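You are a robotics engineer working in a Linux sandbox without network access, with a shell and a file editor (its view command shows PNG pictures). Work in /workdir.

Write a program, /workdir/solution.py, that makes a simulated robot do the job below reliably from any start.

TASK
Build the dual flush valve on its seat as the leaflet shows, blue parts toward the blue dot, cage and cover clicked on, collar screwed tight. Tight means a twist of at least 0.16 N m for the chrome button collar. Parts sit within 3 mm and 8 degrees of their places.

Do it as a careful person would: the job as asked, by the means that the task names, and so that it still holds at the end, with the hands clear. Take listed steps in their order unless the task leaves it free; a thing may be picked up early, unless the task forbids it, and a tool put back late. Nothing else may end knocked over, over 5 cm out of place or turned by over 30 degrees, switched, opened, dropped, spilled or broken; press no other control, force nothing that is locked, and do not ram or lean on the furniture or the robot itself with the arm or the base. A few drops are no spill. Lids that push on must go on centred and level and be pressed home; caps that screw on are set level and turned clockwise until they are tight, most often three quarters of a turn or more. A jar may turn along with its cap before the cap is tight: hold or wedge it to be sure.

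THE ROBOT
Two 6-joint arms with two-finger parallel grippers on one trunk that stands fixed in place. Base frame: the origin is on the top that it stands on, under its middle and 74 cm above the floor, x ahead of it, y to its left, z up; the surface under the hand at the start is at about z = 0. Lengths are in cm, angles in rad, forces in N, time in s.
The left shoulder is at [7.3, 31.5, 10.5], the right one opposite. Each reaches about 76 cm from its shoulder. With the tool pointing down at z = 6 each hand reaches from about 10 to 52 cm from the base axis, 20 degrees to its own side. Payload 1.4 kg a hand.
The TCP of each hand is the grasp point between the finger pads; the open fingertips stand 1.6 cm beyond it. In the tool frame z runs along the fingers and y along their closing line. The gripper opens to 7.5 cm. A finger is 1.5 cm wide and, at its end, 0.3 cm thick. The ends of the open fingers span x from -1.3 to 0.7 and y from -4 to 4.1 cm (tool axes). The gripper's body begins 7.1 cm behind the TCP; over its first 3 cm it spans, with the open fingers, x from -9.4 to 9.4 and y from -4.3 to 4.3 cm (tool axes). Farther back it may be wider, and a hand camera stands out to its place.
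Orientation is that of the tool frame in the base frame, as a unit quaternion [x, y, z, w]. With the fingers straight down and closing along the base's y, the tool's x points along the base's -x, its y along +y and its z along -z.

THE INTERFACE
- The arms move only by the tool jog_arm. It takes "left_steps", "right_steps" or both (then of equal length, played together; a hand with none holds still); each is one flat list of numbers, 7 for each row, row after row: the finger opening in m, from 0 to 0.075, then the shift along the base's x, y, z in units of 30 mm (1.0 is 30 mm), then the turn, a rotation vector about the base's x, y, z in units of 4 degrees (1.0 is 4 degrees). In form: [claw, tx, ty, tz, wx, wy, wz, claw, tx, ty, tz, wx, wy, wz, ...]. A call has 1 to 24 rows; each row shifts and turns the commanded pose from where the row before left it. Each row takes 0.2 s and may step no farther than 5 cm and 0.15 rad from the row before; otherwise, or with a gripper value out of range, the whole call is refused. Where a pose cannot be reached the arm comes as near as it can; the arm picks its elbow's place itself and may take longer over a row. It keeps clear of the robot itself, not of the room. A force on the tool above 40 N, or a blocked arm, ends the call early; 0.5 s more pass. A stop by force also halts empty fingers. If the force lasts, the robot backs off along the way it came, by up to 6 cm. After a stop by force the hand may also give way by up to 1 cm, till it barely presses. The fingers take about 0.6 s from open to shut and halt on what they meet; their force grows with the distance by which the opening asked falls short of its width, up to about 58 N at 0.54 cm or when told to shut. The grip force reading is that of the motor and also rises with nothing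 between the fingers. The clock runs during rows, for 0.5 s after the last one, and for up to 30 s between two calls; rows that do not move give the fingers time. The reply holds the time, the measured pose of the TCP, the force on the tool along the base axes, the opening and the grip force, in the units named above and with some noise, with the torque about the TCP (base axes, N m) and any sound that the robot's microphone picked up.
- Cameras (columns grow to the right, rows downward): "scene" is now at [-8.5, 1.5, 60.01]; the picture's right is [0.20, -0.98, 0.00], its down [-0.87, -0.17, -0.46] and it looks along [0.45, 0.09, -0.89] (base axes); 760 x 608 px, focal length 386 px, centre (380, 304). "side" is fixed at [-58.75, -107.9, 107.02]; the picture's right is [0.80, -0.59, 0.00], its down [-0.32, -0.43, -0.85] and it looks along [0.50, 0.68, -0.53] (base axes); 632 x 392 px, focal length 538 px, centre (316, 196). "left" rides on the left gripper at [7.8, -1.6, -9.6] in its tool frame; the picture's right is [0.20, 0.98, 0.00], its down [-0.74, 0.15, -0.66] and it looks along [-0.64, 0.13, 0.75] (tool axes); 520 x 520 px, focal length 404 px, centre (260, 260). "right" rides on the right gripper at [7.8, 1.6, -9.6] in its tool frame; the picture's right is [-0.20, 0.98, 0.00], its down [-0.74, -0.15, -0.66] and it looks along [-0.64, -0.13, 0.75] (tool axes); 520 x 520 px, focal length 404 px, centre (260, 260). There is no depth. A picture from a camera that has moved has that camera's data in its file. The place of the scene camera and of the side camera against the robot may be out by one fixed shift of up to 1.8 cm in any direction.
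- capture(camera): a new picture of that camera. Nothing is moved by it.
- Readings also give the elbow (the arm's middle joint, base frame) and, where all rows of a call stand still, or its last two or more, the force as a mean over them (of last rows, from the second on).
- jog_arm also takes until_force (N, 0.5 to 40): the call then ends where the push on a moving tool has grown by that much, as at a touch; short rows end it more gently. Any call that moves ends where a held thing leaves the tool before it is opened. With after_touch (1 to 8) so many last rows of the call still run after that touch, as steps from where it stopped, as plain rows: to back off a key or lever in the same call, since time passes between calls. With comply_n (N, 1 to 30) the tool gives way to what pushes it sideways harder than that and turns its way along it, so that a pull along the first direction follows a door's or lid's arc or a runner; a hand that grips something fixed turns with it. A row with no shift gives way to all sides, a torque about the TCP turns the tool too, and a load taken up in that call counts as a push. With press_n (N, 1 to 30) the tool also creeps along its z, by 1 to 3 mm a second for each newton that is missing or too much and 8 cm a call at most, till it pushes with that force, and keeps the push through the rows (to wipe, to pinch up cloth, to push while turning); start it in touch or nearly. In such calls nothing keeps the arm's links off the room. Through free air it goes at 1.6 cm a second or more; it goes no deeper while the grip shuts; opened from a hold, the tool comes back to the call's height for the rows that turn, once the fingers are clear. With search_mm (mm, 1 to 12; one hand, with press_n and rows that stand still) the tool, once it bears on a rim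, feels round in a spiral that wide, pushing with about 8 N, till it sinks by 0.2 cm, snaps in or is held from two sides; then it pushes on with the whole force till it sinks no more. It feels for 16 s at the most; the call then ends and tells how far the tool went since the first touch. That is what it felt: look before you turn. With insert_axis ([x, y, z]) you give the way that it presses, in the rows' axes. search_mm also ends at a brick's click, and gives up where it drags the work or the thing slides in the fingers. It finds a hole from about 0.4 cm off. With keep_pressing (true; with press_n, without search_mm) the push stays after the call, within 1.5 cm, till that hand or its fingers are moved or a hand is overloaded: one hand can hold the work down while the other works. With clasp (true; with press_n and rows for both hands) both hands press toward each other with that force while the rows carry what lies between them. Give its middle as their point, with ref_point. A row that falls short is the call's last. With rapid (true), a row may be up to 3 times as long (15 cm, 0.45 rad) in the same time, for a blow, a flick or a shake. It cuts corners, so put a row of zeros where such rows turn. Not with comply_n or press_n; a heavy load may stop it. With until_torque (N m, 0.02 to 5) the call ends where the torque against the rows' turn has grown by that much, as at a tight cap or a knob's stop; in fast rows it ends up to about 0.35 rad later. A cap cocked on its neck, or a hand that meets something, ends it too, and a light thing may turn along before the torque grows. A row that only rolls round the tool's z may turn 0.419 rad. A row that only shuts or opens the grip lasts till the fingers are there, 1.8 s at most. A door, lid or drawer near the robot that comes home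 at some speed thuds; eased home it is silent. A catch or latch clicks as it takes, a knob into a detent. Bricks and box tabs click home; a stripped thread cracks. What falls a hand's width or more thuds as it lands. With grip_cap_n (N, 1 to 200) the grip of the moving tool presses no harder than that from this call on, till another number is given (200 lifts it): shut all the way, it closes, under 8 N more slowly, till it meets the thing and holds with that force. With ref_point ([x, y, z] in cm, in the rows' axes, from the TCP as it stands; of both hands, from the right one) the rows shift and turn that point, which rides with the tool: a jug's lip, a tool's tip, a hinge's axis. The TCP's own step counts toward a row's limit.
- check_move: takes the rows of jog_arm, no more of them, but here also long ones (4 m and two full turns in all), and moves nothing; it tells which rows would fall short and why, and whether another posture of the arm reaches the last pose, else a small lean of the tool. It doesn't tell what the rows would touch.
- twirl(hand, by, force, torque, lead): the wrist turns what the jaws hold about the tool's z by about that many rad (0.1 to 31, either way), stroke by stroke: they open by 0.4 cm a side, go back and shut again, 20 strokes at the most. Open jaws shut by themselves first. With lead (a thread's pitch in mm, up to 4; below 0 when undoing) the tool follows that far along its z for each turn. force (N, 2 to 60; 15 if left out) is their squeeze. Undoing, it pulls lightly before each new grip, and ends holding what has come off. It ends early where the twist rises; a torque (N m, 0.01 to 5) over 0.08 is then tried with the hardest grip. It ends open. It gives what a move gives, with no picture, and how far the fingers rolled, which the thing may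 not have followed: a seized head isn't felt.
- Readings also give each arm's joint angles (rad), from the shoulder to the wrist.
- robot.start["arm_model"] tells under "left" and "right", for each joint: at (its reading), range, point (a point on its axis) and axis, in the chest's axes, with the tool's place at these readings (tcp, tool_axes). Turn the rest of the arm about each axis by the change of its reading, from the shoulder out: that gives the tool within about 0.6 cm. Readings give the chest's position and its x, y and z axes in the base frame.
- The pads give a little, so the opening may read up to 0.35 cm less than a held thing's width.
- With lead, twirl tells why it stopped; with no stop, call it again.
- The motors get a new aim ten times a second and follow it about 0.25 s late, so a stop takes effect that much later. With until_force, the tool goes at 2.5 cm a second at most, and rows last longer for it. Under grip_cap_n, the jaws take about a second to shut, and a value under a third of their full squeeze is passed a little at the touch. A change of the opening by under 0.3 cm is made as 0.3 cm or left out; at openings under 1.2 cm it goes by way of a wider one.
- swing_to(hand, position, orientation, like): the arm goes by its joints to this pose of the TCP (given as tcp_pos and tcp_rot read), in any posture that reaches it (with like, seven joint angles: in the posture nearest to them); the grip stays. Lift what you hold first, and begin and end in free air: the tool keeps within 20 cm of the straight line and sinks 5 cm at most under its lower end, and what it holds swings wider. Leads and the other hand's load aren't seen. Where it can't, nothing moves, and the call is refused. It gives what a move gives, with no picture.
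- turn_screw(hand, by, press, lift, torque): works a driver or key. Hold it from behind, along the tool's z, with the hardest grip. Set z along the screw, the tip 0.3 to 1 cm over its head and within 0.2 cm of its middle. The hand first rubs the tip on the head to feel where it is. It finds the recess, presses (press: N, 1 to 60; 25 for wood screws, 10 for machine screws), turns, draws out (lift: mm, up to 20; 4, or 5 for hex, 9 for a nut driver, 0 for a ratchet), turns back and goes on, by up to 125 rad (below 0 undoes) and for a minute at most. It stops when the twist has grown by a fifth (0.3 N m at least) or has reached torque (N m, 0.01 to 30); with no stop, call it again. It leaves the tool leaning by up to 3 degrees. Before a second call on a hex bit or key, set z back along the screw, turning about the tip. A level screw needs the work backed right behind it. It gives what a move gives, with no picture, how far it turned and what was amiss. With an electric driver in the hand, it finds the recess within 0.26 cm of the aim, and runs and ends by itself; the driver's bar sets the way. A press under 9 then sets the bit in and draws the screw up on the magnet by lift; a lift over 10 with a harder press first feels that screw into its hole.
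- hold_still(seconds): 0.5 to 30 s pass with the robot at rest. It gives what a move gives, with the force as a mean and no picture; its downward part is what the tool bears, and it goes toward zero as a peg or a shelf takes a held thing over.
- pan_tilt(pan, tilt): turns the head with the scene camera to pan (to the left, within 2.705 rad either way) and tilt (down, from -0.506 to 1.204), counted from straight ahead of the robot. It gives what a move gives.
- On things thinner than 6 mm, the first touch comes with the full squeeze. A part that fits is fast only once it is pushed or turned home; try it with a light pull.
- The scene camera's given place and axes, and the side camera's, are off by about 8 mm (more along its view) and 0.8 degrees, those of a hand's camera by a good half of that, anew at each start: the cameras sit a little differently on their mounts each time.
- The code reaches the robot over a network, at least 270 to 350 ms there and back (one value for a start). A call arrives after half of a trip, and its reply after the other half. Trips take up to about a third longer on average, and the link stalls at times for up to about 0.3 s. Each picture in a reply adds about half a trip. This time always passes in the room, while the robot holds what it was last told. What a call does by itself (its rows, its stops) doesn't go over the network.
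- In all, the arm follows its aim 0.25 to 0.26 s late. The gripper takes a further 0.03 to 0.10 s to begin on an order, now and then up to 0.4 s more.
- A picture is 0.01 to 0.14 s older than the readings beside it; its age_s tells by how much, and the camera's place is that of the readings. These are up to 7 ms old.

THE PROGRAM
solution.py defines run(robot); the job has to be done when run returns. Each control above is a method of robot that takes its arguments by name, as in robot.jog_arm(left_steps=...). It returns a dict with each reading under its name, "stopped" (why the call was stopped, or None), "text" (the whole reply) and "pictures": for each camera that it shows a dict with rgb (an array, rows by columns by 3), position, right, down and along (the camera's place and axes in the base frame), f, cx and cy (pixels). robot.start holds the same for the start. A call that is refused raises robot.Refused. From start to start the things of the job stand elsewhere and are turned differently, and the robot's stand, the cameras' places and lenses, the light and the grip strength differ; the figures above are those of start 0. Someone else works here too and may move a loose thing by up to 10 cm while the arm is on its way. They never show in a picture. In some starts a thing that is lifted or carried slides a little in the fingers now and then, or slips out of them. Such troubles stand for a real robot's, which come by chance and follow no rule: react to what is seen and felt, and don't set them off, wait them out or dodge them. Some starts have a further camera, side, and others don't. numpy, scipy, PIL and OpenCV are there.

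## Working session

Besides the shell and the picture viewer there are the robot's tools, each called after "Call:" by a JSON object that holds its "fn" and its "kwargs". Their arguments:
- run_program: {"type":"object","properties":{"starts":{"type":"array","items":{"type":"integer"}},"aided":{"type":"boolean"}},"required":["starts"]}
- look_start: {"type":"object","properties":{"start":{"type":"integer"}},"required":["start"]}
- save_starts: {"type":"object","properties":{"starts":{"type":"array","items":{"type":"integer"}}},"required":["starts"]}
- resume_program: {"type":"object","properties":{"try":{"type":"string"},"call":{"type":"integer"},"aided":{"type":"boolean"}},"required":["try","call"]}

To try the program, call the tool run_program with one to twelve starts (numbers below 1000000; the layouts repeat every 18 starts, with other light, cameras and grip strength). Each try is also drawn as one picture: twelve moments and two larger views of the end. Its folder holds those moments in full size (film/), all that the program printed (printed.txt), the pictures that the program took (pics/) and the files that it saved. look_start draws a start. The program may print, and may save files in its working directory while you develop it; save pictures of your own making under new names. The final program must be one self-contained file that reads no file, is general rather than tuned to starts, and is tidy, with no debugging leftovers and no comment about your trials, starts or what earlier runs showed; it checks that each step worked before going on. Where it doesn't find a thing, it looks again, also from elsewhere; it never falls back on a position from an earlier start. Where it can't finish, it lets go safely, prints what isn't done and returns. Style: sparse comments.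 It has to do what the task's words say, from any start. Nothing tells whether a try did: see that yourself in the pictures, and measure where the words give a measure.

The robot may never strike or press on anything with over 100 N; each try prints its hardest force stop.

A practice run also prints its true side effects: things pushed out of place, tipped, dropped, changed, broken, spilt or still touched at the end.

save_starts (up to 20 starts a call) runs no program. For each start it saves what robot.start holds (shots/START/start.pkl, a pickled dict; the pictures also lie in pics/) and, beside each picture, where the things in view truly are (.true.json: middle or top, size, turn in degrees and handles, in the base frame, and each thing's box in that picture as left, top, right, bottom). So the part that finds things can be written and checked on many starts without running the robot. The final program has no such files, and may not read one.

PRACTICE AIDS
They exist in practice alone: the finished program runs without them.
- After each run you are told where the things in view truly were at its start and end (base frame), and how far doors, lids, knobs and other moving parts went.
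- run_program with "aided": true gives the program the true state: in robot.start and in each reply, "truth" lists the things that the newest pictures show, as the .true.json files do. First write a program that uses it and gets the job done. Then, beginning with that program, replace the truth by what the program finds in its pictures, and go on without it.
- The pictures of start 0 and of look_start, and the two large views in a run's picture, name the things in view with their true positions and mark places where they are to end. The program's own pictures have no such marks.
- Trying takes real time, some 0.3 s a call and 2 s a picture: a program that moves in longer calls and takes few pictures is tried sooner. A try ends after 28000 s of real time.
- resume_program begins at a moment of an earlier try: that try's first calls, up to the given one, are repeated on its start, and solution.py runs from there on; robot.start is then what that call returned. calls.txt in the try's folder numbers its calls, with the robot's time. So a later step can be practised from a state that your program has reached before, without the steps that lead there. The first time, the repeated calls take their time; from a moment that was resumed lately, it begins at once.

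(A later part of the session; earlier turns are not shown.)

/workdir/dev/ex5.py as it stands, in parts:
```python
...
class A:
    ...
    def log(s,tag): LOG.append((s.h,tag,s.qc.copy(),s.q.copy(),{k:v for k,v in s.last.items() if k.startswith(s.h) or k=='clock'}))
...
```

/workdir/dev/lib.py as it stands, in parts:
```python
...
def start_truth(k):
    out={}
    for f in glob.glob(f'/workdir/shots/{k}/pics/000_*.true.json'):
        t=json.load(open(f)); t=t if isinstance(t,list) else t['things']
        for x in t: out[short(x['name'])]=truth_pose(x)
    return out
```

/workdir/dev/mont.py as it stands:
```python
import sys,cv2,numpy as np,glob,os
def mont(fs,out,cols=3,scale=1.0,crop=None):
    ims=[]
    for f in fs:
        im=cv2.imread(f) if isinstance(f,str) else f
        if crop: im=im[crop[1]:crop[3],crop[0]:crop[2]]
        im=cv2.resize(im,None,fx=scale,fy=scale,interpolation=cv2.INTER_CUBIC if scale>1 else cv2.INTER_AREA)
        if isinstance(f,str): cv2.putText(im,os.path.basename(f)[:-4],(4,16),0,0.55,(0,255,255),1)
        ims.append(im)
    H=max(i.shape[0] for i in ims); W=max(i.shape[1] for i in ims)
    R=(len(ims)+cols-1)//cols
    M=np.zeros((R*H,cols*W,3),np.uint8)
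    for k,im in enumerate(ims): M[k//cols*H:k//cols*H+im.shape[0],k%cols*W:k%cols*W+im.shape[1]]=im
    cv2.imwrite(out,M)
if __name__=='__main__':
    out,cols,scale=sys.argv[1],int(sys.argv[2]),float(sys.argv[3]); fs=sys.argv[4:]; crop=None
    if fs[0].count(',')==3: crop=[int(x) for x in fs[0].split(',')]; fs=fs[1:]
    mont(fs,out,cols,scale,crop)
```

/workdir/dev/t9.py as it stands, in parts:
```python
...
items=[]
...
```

View /workdir/v/leaf.png

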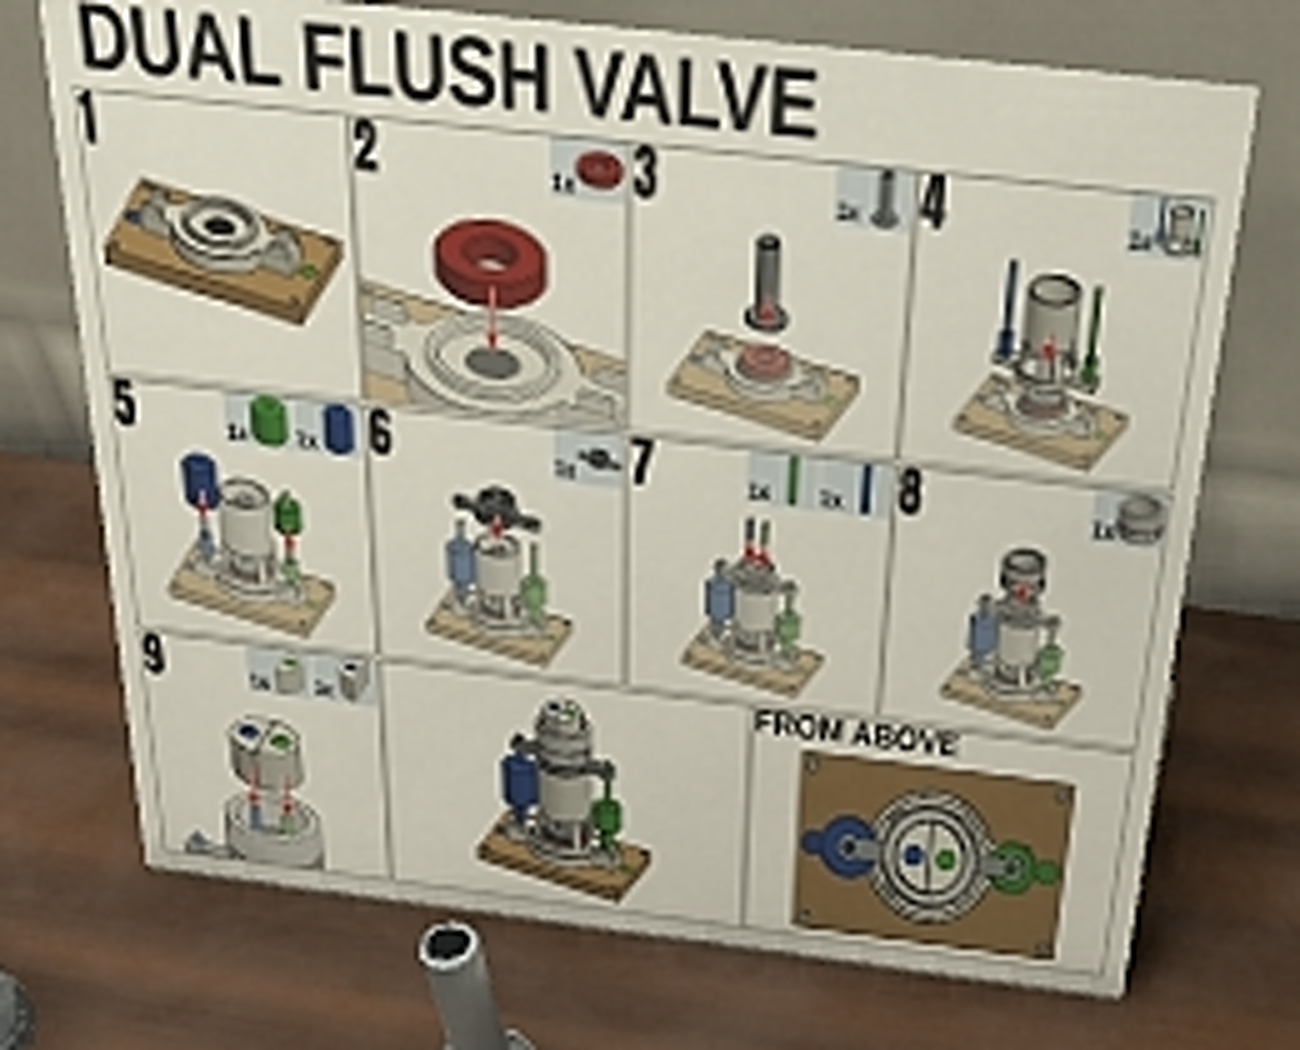

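```bash
cd /workdir/dev && python3 -c "
from lib import *
for k in range(18):
    tr=start_truth(k)
    print(k,' '.join(f'{n[:2]+n[-3:]}({T[0,3]:.0f},{T[1,3]:.0f})' for n,T in sorted(tr.items())), 'cage up yaw %.0f'%(np.arctan2(tr['cage'][1,2],tr['cage'][0,2])*57.3) if 'cage' in tr else '')
"; ls ../runs/006_start5; tail -c 2500 ../runs/006_start5/printed.txt
```

```text
0 blton(21,39) bloat(16,6) blrod(22,-5) caage(52,-23) colar(3,10) cover(38,50) grton(32,-1) groat(15,20) grrod(22,-9) tuube(40,28) waher(21,48) cage up yaw 141
1 blton(30,27) bloat(30,12) caage(19,-42) colar(27,-22) cover(22,-2) grton(38,-45) groat(17,-14) lelet(63,-16) tuube(43,-27) waher(46,23) cage up yaw -94
2 blton(26,11) bloat(34,18) caage(15,-45) colar(36,-20) cover(45,14) grton(49,-9) groat(48,-25) grrod(27,-29) lelet(62,-4) tuube(40,27) waher(22,-12) cage up yaw 18
3 blton(26,9) bloat(20,1) blrod(27,-30) caage(44,-22) colar(50,-43) cover(41,22) grton(21,-15) groat(48,-9) grrod(27,-34) lelet(63,-7) tuube(26,31) waher(13,20) cage up yaw -103
4 blton(11,20) bloat(37,40) blrod(22,-15) caage(38,-13) colar(29,-31) cover(10,11) grton(16,-10) groat(38,-1) grrod(22,-19) lelet(57,-2) tuube(29,30) waher(39,15) cage up yaw 163
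5 blton(42,20) bloat(40,3) blrod(22,-15) caage(31,-30) colar(9,-15) cover(29,44) grton(36,-3) groat(5,15) grrod(22,-19) lelet(57,8) tuube(13,4) waher(30,-8) cage up yaw 47
6 blton(27,43) bloat(16,19) blrod(27,0) caage(15,-4) colar(42,-1) cover(48,48) grton(10,1) groat(15,13) grrod(27,-4) tuube(16,40) waher(29,49) cage up yaw -81
7 blton(14,6) bloat(26,25) caage(20,-4) colar(48,-32) cover(47,30) grton(17,-17) groat(26,16) lelet(60,-0) tuube(35,-14) waher(24,34) cage up yaw -168
8 blton(37,48) bloat(13,50) caage(39,-12) colar(37,-25) cover(21,32) grton(52,-17) groat(23,3) lelet(55,10) tuube(40,38) waher(21,13) cage up yaw 166
9 blton(42,14) bloat(11,17) blrod(27,-30) caage(43,-26) colar(16,-13) cover(44,22) grton(50,-17) groat(20,-38) grrod(27,-34) lelet(63,-5) tuube(22,9) waher(16,1) cage up yaw -87
10 blton(43,16) bloat(21,23) blrod(27,-20) caage(17,-8) colar(30,-12) cover(39,35) grton(37,-20) groat(30,-32) grrod(27,-24) lelet(59,-5) tuube(14,15) waher(25,13) cage up yaw 134
11 blton(24,-12) bloat(42,6) blrod(27,-50) caage(17,-44) colar(37,-42) cover(12,-3) grton(43,-57) groat(37,-62) grrod(27,-54) tuube(40,-3) waher(17,-22) cage up yaw -134
12 blton(19,4) bloat(46,9) caage(37,-24) colar(20,-4) cover(39,35) grton(16,-14) groat(28,-8) grrod(27,-24) lelet(62,7) tuube(33,22) waher(43,24) cage up yaw 52
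13 blton(43,19) bloat(48,34) blrod(27,-20) caage(12,-12) colar(36,-31) cover(30,26) grton(57,-22) groat(46,-21) grrod(27,-24) lelet(59,6) tuube(20,10) waher(22,2) cage up yaw -66
14 blton(24,9) bloat(19,18) blrod(27,-10) caage(16,-20) colar(38,-11) cover(26,32) grton(17,-2) groat(45,-19) grrod(27,-14) lelet(63,15) tuube(41,40) waher(33,-3) cage up yaw 84
15 blton(41,41) bloat(22,35) blrod(22,-15) caage(55,-16) colar(36,-26) cover(25,46) grton(9,-3) groat(37,20) grrod(22,-19) lelet(57,16) tuube(16,18) waher(40,7) cage up yaw -147
16 blton(20,12) bloat(26,5) blrod(27,-30) caage(13,-11) colar(52,-33) cover(35,19) grton(53,-44) groat(33,-40) grrod(27,-34) lelet(64,-4) tuube(45,-5) waher(11,17) cage up yaw -46
17 blton(7,52) bloat(25,8) blrod(27,0) caage(45,-15) colar(45,28) cover(41,47) grton(17,10) groat(19,-6) grrod(27,-4) lelet(63,29) tuube(26,36) waher(16,25) cage up yaw 85
calls.txt
film
film.png
log.pkl
pics
printed.txt
shots.pkl
solution.py
 12.1]
left 5 5.01 0.1 [22.47, 21.68, 12.09]
left 4 4.0 0.2 [22.44, 21.71, 12.03]
left 3 3.0 0.0 [22.43, 21.71, 12.02]
left 2 2.0 0.1 [22.42, 21.71, 12.01]
left 1 1.0 0.0 [22.41, 21.71, 12.0]
left 0.5 0.55 0.1 [22.41, 21.71, 12.0]
left 0 0.0 38.9 [22.4, 21.71, 12.0]
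left 7.5 7.5 0.1 [22.4, 21.71, 12.0]
right 7.5 7.5 0.1 [22.46, -21.64, 12.02]
right 6 6.01 0.0 [22.49, -21.65, 12.06]
right 5 5.01 0.1 [22.48, -21.65, 12.04]
right 4 4.0 0.0 [22.48, -21.64, 12.04]
right 3 3.0 0.0 [22.49, -21.68, 12.04]
right 2 2.0 0.0 [22.48, -21.66, 12.03]
right 1 1.0 0.1 [22.48, -21.66, 12.03]
right 0.5 0.55 0.0 [22.48, -21.67, 12.03]
right 0 0.0 38.6 [22.47, -21.66, 12.02]
right 7.5 7.5 0.0 [22.48, -21.68, 12.02]
45 0.4397436787053264
right 7.5 7.5 0.0 [26.82, -6.58, 10.56]
   [25.65  9.46 21.34] 0.34937985247720027
   [18.87  5.78 19.38] 0.7508898635306989
   [30.06  6.34 25.04] -0.21411677087942538
45 0.4397436787053264
right 2 2.0 0.2 [26.86, -6.47, 10.57]
   [25.65  9.46 21.34] 0.34937985247720027
   [18.87  5.78 19.38] 0.7508898635306989
   [30.06  6.34 25.04] -0.21411677087942538
-30 0.30431677255135603
right 7.5 7.47 0.0 [26.82, -5.87, 10.51]
   [25.65  9.46 21.34] 0.34937985247720027
   [18.87  5.78 19.38] 0.7508898635306989
   [30.06  6.34 25.04] -0.21411677087942538
0 0.38365641605157585
right 4 3.98 0.1 [26.9, -6.44, 10.55]
   [25.65  9.46 21.34] 0.34937985247720027
   [18.87  5.78 19.38] 0.7508898635306989
   [30.06  6.34 25.04] -0.21411677087942538
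90 0.2486048664878917
right 7.5 7.47 0.0 [27.27, -6.24, 10.55]
   [25.65  9.46 21.34] 0.34937985247720027
SHORT None ['left hand out of reach, approached as far as the arm can: row 5 (row 5: the arm would meet the other arm; short by 0.6 cm and 0.035 rad)']
   [18.87  5.78 19.38] 0.7508898635306989
   [30.06  6.34 25.04] -0.21411677087942538
135 0.27789682119313297
right 7.5 7.47 0.1 [27.11, -6.12, 10.28]
   [25.65  9.46 21.34] 0.34937985247720027
SHORT None ['left hand out of reach, approached as far as the arm can: row 2 (row 2: the arm would meet the other arm; short by 0.4 cm and 0.035 rad)']
   [18.87  5.78 19.38] 0.7508898635306989
   [30.06  6.34 25.04] -0.21411677087942538
135 0.27789682119313297
right 2 2.02 0.0 [27.11, -6.1, 10.26]
   [25.65  9.46 21.34] 0.34937985247720027
SHORT None ['left hand out of reach, approached as far as the arm can: row 2 (row 2: the arm would meet the other arm; short by 0.4 cm and 0.035 rad)']
   [18.87  5.78 19.38] 0.7508898635306989
   [30.06  6.34 25.04] -0.21411677087942538
```

```bash
cd /workdir/dev && python3 -c "
from lib import *
np.set_printoptions(precision=4)
L=pickle.load(open('../runs/007_start11/log.pkl','rb'))
for h,tag,qc,q,r in L[:8]:
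    j=np.array(r[h+'_joint angles'])[[0,1,3,4,5,6]]
    print(tag,r[h+'_tcp_pos'],r[h+'_tcp_rot'],j,((q-j)*1000).round(1))
print(L[3][4])
S=pickle.load(open('../runs/006_start5/shots.pkl','rb'))
print({k:(v if k!='pic' else {a:b for a,b in v.items() if a!='rgb'}) for k,v in S[0].items()})
st=pickle.load(open('../shots/5/start.pkl','rb')); print(st.keys()); print({a:b for a,b in st['pictures']['left'].items() if a!='rgb'})
"; cat t9.py t7.py base0.py
```

```text
arrive [28.07, 8.0, 16.74] [0.339, 0.922, -0.067, 0.176] [ 0.787 -0.021  1.681  1.105  1.597  0.077] [-0.1 -0.4  0.1 -1.  -0.   0.2]
hold [27.99, 8.05, 16.68] [0.339, 0.922, -0.065, 0.176] [ 0.789 -0.023  1.684  1.103  1.599  0.079] [ 0.8 -0.7  1.4  0.6  2.6  0.2]
hold [27.99, 8.05, 16.68] [0.339, 0.922, -0.065, 0.176] [ 0.789 -0.023  1.684  1.103  1.599  0.079] [ 0.8 -0.7  1.4  0.6  2.6  0.2]
hold [27.97, 8.05, 16.67] [0.339, 0.922, -0.065, 0.176] [ 0.789 -0.023  1.686  1.103  1.599  0.079] [ 1.3 -1.2  0.3  0.3  2.8  0.7]
zero [27.97, 8.06, 16.67] [0.339, 0.922, -0.065, 0.176] [ 0.789 -0.024  1.686  1.103  1.599  0.079] [ 1.  -0.5  0.6  0.3  2.7  0.5]
zero [27.97, 8.06, 16.67] [0.339, 0.922, -0.065, 0.176] [ 0.789 -0.024  1.686  1.103  1.599  0.079] [ 1.  -0.5  0.6  0.3  2.7  0.5]
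again [28.17, 8.05, 16.77] [0.336, 0.922, -0.069, 0.179] [ 0.782 -0.028  1.688  1.096  1.595  0.08 ] [ 0.4  1.2 -1.4  0.4  0.3 -1.3]
again [28.12, 8.06, 16.86] [0.337, 0.922, -0.069, 0.179] [ 0.784 -0.028  1.684  1.101  1.595  0.079] [-0.6  0.2 -0.1 -0.8  0.3 -1.2]
{'clock': 12.6, 'left_tcp_pos': [27.97, 8.05, 16.67], 'left_tcp_rot': [0.339, 0.922, -0.065, 0.176], 'left_wrist_force': [1.6, -1.1, 2.0], 'left_mean force': [1.25, -0.89, 0.88], 'left_wrist_torque': [0.0, 0.07, 0.0], 'left_gripper_width': 7.49, 'left_finger_force': 0.2, 'left_joint angles': [0.789, -0.023, 0.0, 1.686, 1.103, 1.599, 0.079], 'left_elbow': [7.01, 29.01, 36.91]}
{'cam': 'left', 'pic': {'position': array([13.09, 20.26, 20.38]), 'right': array([-0.1945,  0.98  , -0.0405]), 'down': array([0.6213, 0.155 , 0.7681]), 'along': array([ 0.759 ,  0.1242, -0.6391]), 'f': 403.7, 'cx': 260.0, 'cy': 260.0, 'age_s': 0.03}, 'tag': 'own', 'state': {'stopped': None, 'clock': 4.6, 'left_tcp_pos': [22.44, 21.66, 12.11], 'left_tcp_rot': [0.003, 0.997, -0.004, 0.082], 'left_wrist_force': [1.7, -0.1, 1.4], 'left_mean force': [1.37, -0.02, 0.95], 'left_wrist_torque': [0.03, 0.05, -0.03], 'left_gripper_width': 7.5, 'left_finger_force': 0.1, 'left_joint angles': [0.428, -0.326, 0.0, 2.096, 1.218, 1.632, 0.417], 'left_elbow': [0.11, 32.71, 35.51], 'right_tcp_pos': [39.96, -29.39, 12.15], 'right_tcp_rot': [0.002, 1.0, 0.006, -0.007], 'right_wrist_force': [0.5, -0.1, 0.1], 'right_mean force': [-0.07, -0.04, -0.2], 'right_wrist_torque': [-0.03, 0.01, 0.0], 'right_gripper_width': 7.5, 'right_finger_force': 0.1, 'right_joint angles': [0.01, 0.452, 0.0, 1.285, 1.419, 1.559, 0.014], 'right_elbow': [19.49, -29.91, 34.22], "left joints allow a turn about the tool's z of": [2.793, -1.745], 'chest position': [-0.0, -0.01, 10.49], 'chest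 axes': [[1.0, 0.0, 0.0], [0.0, 1.0, 0.0], [0.0, 0.0, 1.0]], 'head pan, tilt': [0.129, 1.098]}, 'cmd': {'left': array([[-0.9848,  0.    ,  0.1736, 22.4594],
       [ 0.    ,  1.    ,  0.    , 21.6372],
       [-0.1736,  0.    , -0.9848, 11.9605],
       [ 0.    ,  0.    ,  0.    ,  1.    ]]), 'right': array([[ -0.9999,   0.0061,  -0.016 ,  39.95  ],
       [  0.0059,   0.9999,   0.012 , -29.43  ],
       [  0.016 ,   0.012 ,  -0.9998,  12.15  ],
       [  0.    ,   0.    ,   0.    ,   1.    ]])}, 'truth': None}
dict_keys(['stopped', 'text', 'clock', 'left_tcp_pos', 'left_tcp_rot', 'left_wrist_force', 'left_wrist_torque', 'left_gripper_width', 'left_finger_force', 'left_joint angles', 'left_elbow', 'right_tcp_pos', 'right_tcp_rot', 'right_wrist_force', 'right_wrist_torque', 'right_gripper_width', 'right_finger_force', 'right_joint angles', 'right_elbow', 'chest position', 'chest axes', 'head pan, tilt', 'pictures', 'arm_model'])
{'position': array([31.99, 28.04, 21.37]), 'right': array([-0.2053,  0.9786, -0.0129]), 'down': array([0.7428, 0.1644, 0.649 ]), 'along': array([ 0.6372,  0.1237, -0.7607]), 'f': 403.7, 'cx': 260.0, 'cy': 260.0, 'age_s': 0.026}
from lib import *
import base0 as B
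from t6h import true_tool
S=pickle.load(open('../runs/006_start5/shots.pkl','rb'))
p=dict(f0=-0.45,t0=0.28,na=0.6,fa=-0.9,ta=0.36,z1=-1.08,t1=0.75,f1=-2.9,z2=-3.4,f2=-5.0,z3=-5.2,t3=2.46,t2=1.72,f3=-7.7,g=0.3,g0=0.0)
def finger(p,s):
    n=lambda z:0.7 if z<1.5 else p['na']; g=lambda z:p['g0']+p['g']*(1.6-z)/7
    lv=[(1.6,p['f0'],p['t0']),(1.2,p['fa'],p['ta']),(p['z1'],p['f1'],p['t1']),(p['z2'],p['f2'],p['t2']),(p['z3'],p['f3'],p['t3'])]
    sec=[[(n(z),s*g(z),z),(f,s*g(z),z),(f,s*t,z),(n(z),s*t,z)] for z,f,t in lv]
    sh=Shape()
    for a,b in zip(sec,sec[1:]): sh.block(FINGER,a,b)
    return sh.done(0.25)
base=Shape().box(FINGER,-10,2.2,-7,7,-9,-6.3).done(9)
mount={'left':np.array([.3,.15,-.1,.01,.008,.005]),'right':np.array([.1,-.8,1,.015,0,.005])}; other={}
items=[]
for i,s in enumerate(S):
    h=s['cam']; v=View(s['pic'])
    if s['tag']=='own' and i%10!=9: items.append((v,h,s['state'][h+'_gripper_width'],h,None))
    elif s['tag']=='other':
        k=i; other[k]=np.zeros(6)
        items.append((v,h,s['state']['right_gripper_width'],k,inv(true_tool('right',s['state']))@true_tool('left',s['state'])))
def camT(it,x):
    v,h,w,k,rel=it; C=B.CAM[h]@pose(rot(x[h][3:]),x[h][:3])
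    return C if rel is None else pose(rot(x[k][3:]),x[k][:3])@rel@C
X={**mount,**other}; keys=list(p); p0=dict(p)
import lib
def cast2(bodies,eye,rays):
    d,m,n,o=cast0(bodies,eye,rays); return d,m,n,o
for reach in (22,16,12,8,8,6,4,3,3,2.5):
    sh={s:finger(p,s) for s in (-1,1)}; sh2={s:[finger({**p,k:p[k]+1e-5},s) for k in keys] for s in (-1,1)}
    E=[]
    for it in items:
        v,h,w,k,rel=it; v.T=camT(it,X); bs={s:Body(sh[s],shift(0,s*w/2,0)) for s in (-1,1)}
        v.screens=[] if rel is None else [(sh[s],inv(B.CAM[h]@pose(rot(X[h][3:]),X[h][:3]))@shift(0,s*3.75,0)) for s in (-1,1)]
        for s in (-1,1):
            e=Edges(v,bs[s],list(bs.values())+[Body(base,np.eye(4))])
            if len(e.local)<4: continue
            e.weight=e.weight*(e.sides[:,0]!=e.sides[:,1])*(e.local[:,2]>-5.3)
            e.search(reach)
            D=np.stack([(q.points[e.index]-sh[s].points[e.index])/1e-5 if q.points.shape==sh[s].points.shape else 0*e.local for q in sh2[s]],-1)
            E.append((e,D,it))
    names=list(X); N=len(keys)+6*len(names)
    for blur in np.maximum(reach*np.array([0.6,0.45,0.33,0.25,0.25]),0.8):
        H=np.zeros((N,N)); g=np.zeros(N); pr=np.r_[[0.5]*len(keys),np.concatenate([[.3,.3,.3,.01,.01,.01] if isinstance(k,str) else [.5,.5,.5,.01,.01,.01] for k in names])]
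        H+=np.diag(1/pr**2); g+=np.r_[[p[k]-p0[k] for k in keys],np.concatenate([X[k] for k in names])]/pr**2
        for e,D,it in E:
            e.view.T=camT(it,X); miss,w=e.matched(blur); w=np.sqrt(w)/max(1,blur)/2; Jb,Jv=e.slopes()
            J=np.zeros((len(w),N)); J[:,:len(keys)]=np.einsum('ni,nik->nk',Jb[:,:3],D)
            for k in {it[1],it[3]}:
                for j in range(6):
                    Y={a:b.copy() for a,b in X.items()}; Y[k][j]+=1e-5
                    J[:,len(keys)+6*names.index(k)+j]=Jv@gap(e.view.T,camT(it,Y))/1e-5
            J*=w[:,None]; H+=J.T@J; g+=J.T@(-miss*w)
        d=-np.linalg.solve(H,g)
        for k,x in zip(keys,d): p[k]+=x
        for i,k in enumerate(names): X[k]=X[k]+d[len(keys)+6*i:][:6]
        for e,D,it in E: e.local=e.local+D@d[:len(keys)]
sd=np.sqrt(np.diag(np.linalg.inv(H)))
print(' '.join(f"{k}={p[k]:.2f}(±{s:.2f})" for k,s in zip(keys,sd)))
for k in names: print(k,X[k]*[1,1,1,57.3,57.3,57.3])
print([round(e.support()[0],2) for e,_,_ in E])
F=[e for e,_,_ in E]
for it in items: it[0].T=camT(it,X)
mont([draw(items[i][0],F,3,(60,160,460,400)) for i in (0,4,9,12)],'../v/a.png',2)
for e in F[:2]+F[18:20]: print(e.view.bias, np.median(tint(e.view.sample(e.px+3*e.across*(2*e.front[:,None]-1))),0)-e.view.bias, np.percentile(e.score[:,0][e.weight>0],[10,50,90]))
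from lib import *
import base0 as B
OFF={'left':np.array([0,-7,-11,9,18,6])/1e3,'right':np.array([-7.5,-1,-25,20,-17,-56])/1e3}
NAMES={'washer':['red valve washer'],'tube':['grey lift tube'],'blue':['blue float'],'green':['green float'],'cover':['grey valve cover'],'collar':['chrome button collar'],'button':['green dotted button'],'cage':['valve cage']}
FIX={'washer':['R'],'tube':['F','sr','c','c2','h'],'blue':['R','c','c2'],'green':['R','c','c2'],'cover':['B','cb','cn','bc'],'collar':['K','s','r2','c','c2'],'button':['h'],'cage':['ex']}
SS=[s for r in ['005_start10','005_start13'] for s in pickle.load(open(f'../runs/{r}/shots.pkl','rb'))]
ims=[]
for n in sys.argv[1:]:
    p=dict(P0[n]); make=globals()[n]; sh=make(p); items=[]
    for s in SS:
        if s['tag'] not in NAMES[n]: continue
        t=[t for t in s['truth'] if t['name']==s['tag']]
        if not t: continue
        t=t[0]; h=s['cam']; R=rz(t['yaw']*DEG); c=np.array([0,0,t['size'][2]/2])
        if n=='cage': R=R@rz(PI)@rx(-95*DEG)
        if n=='button': c[0]=1.05
        T=pose(R,t['centre']-R@c)
        v=View(s['pic'],B.fk(h,B.ik(h,B.tcp(s['state'],h))+OFF[h])@B.CAM[h]); b=Body(sh,T)
        ties=[Tie(v,spread(0.7,0.8))]
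        T0=v.T.copy(); aim(v,b,[b],70 if n=='cage' else 40,1.5); c=move(T,sh.middle)
        d=np.linalg.norm(c-T0[:3,3]); off=(v.T[:3,:3].T@(c-v.T[:3,3])); v.T=pose(T0[:3,:3],c-T0[:3,:3]@off)
        found,C=fit([(v,b)],[b],[v],ties,(12,8,4))
        if found[0].support(2)[0]>0.4: items.append((v,b,ties,[]))
    print(n); F=ba(make,p,items,FIX[n],reaches=(4,3,3,2.5,2,2,2),sp=0.2)
    print('  cam dev',np.array([gap(i[2][0].expected,i[0].T) for i in items]).std(0)*[1,1,1,57,57,57])
    for e in F[len(F)//4::max(1,len(F)//3)][:2]:
        px=e.view.project(move(e.body.T,e.local)); ims.append(draw(e.view,[e],min(4,400/(np.ptp(px,axis=0).max()+30))))
mont(ims,'../v/a.png',4)
import numpy as np, time, pickle
from scipy.spatial.transform import Rotation as Ro
np.set_printoptions(precision=2,suppress=True,linewidth=160)
R0=np.diag([-1.,1,-1])
def Rx(a): c,s=np.cos(a),np.sin(a); return np.array([[1,0,0],[0,c,-s],[0,s,c]])
def Ry(a): c,s=np.cos(a),np.sin(a); return np.array([[c,0,s],[0,1,0],[-s,0,c]])
def Rz(a): c,s=np.cos(a),np.sin(a); return np.array([[c,-s,0],[s,c,0],[0,0,1]])
def pose(R=None,p=(0,0,0)):
    T=np.eye(4); T[:3,3]=p
    if R is not None: T[:3,:3]=R
    return T
SIDE={'left':-1,'right':1}
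LO=np.array([-2.58,-1.536,0.035,-1.536,0.035,-2.06]); HI=np.array([3.02,2.06,3.054,1.536,3.107,2.06])
def fk(h,q):
    s=SIDE[h]; A=Rz(s*q[0])
    p=np.array([6,-30*s,10.5])+A@[2,0,0]
    p=p+A@Ry(q[1])@[0,0,26.4]
    p=p+A@Ry(q[1]+q[2]-np.pi/2)@[24.5,0,6.0]
    B=A@Ry(q[1]+q[2]+q[3]-np.pi)
    p=p+B@[0,0,-7.4]
    R=B@Rx(-s*(q[4]-np.pi/2))@Rz(-s*q[5])@R0
    return pose(R,p+R@[4.4,0,16.63])
def ik(h,T):
    s=SIDE[h]; R=T[:3,:3]
    w=T[:3,3]-R@[4.4,0,16.63]-[6,-30*s,10.5]
    psi=np.arctan2(w[1],w[0])
    M=Rz(-psi)@R@R0
    a5=np.arcsin(np.clip(-M[1,2],-1,1)); phi=np.arctan2(M[0,2],M[2,2]); a6=np.arctan2(M[1,0],M[1,1])
    r=np.hypot(w[0],w[1])-2+7.4*np.sin(phi); z=w[2]+7.4*np.cos(phi)
    l1,l2=26.4,np.hypot(24.5,6.0); d=np.hypot(r,z)
    c=(d*d-l1*l1-l2*l2)/(2*l1*l2)
    if abs(c)>1: return None
    e=np.arccos(c)
    q2=np.arctan2(r,z)-np.arctan2(l2*np.sin(e),l1+l2*np.cos(e))
    q3=e+np.arctan2(6,24.5)
    return np.array([s*psi,q2,q3,phi+np.pi-q2-q3,np.pi/2-s*a5,-s*a6])
def margin(h,T):
    q=ik(h,T)
    return -1 if q is None else min((q-LO).min(),(HI-q).min())
def tcp(r,h): return pose(Ro.from_quat(r[h+'_tcp_rot']).as_matrix(),r[h+'_tcp_pos'])
def joints(r,h): return np.delete(np.array(r[h+'_joint angles']),2)
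CAM={h:pose(np.array([[-0.203*s,0.979,0],[-0.739,-0.153*s,-0.656],[-0.642,-0.133*s,0.755]]).T,[7.82,1.55*s,-9.68]) for h,s in SIDE.items()}
def rows_between(A,B,claw,step=3.0,turn=0.1,n=None):
    d=B[:3,3]-A[:3,3]; w=Ro.from_matrix(B[:3,:3]@A[:3,:3].T).as_rotvec()
    n=n or max(1,int(np.ceil(max(np.linalg.norm(d)/step,np.linalg.norm(w)/turn))))
    return [[claw/100,*(d/n/3),*(np.degrees(w)/n/4)]]*n
def flat(rows): return [float(x) for r in rows for x in r]
```

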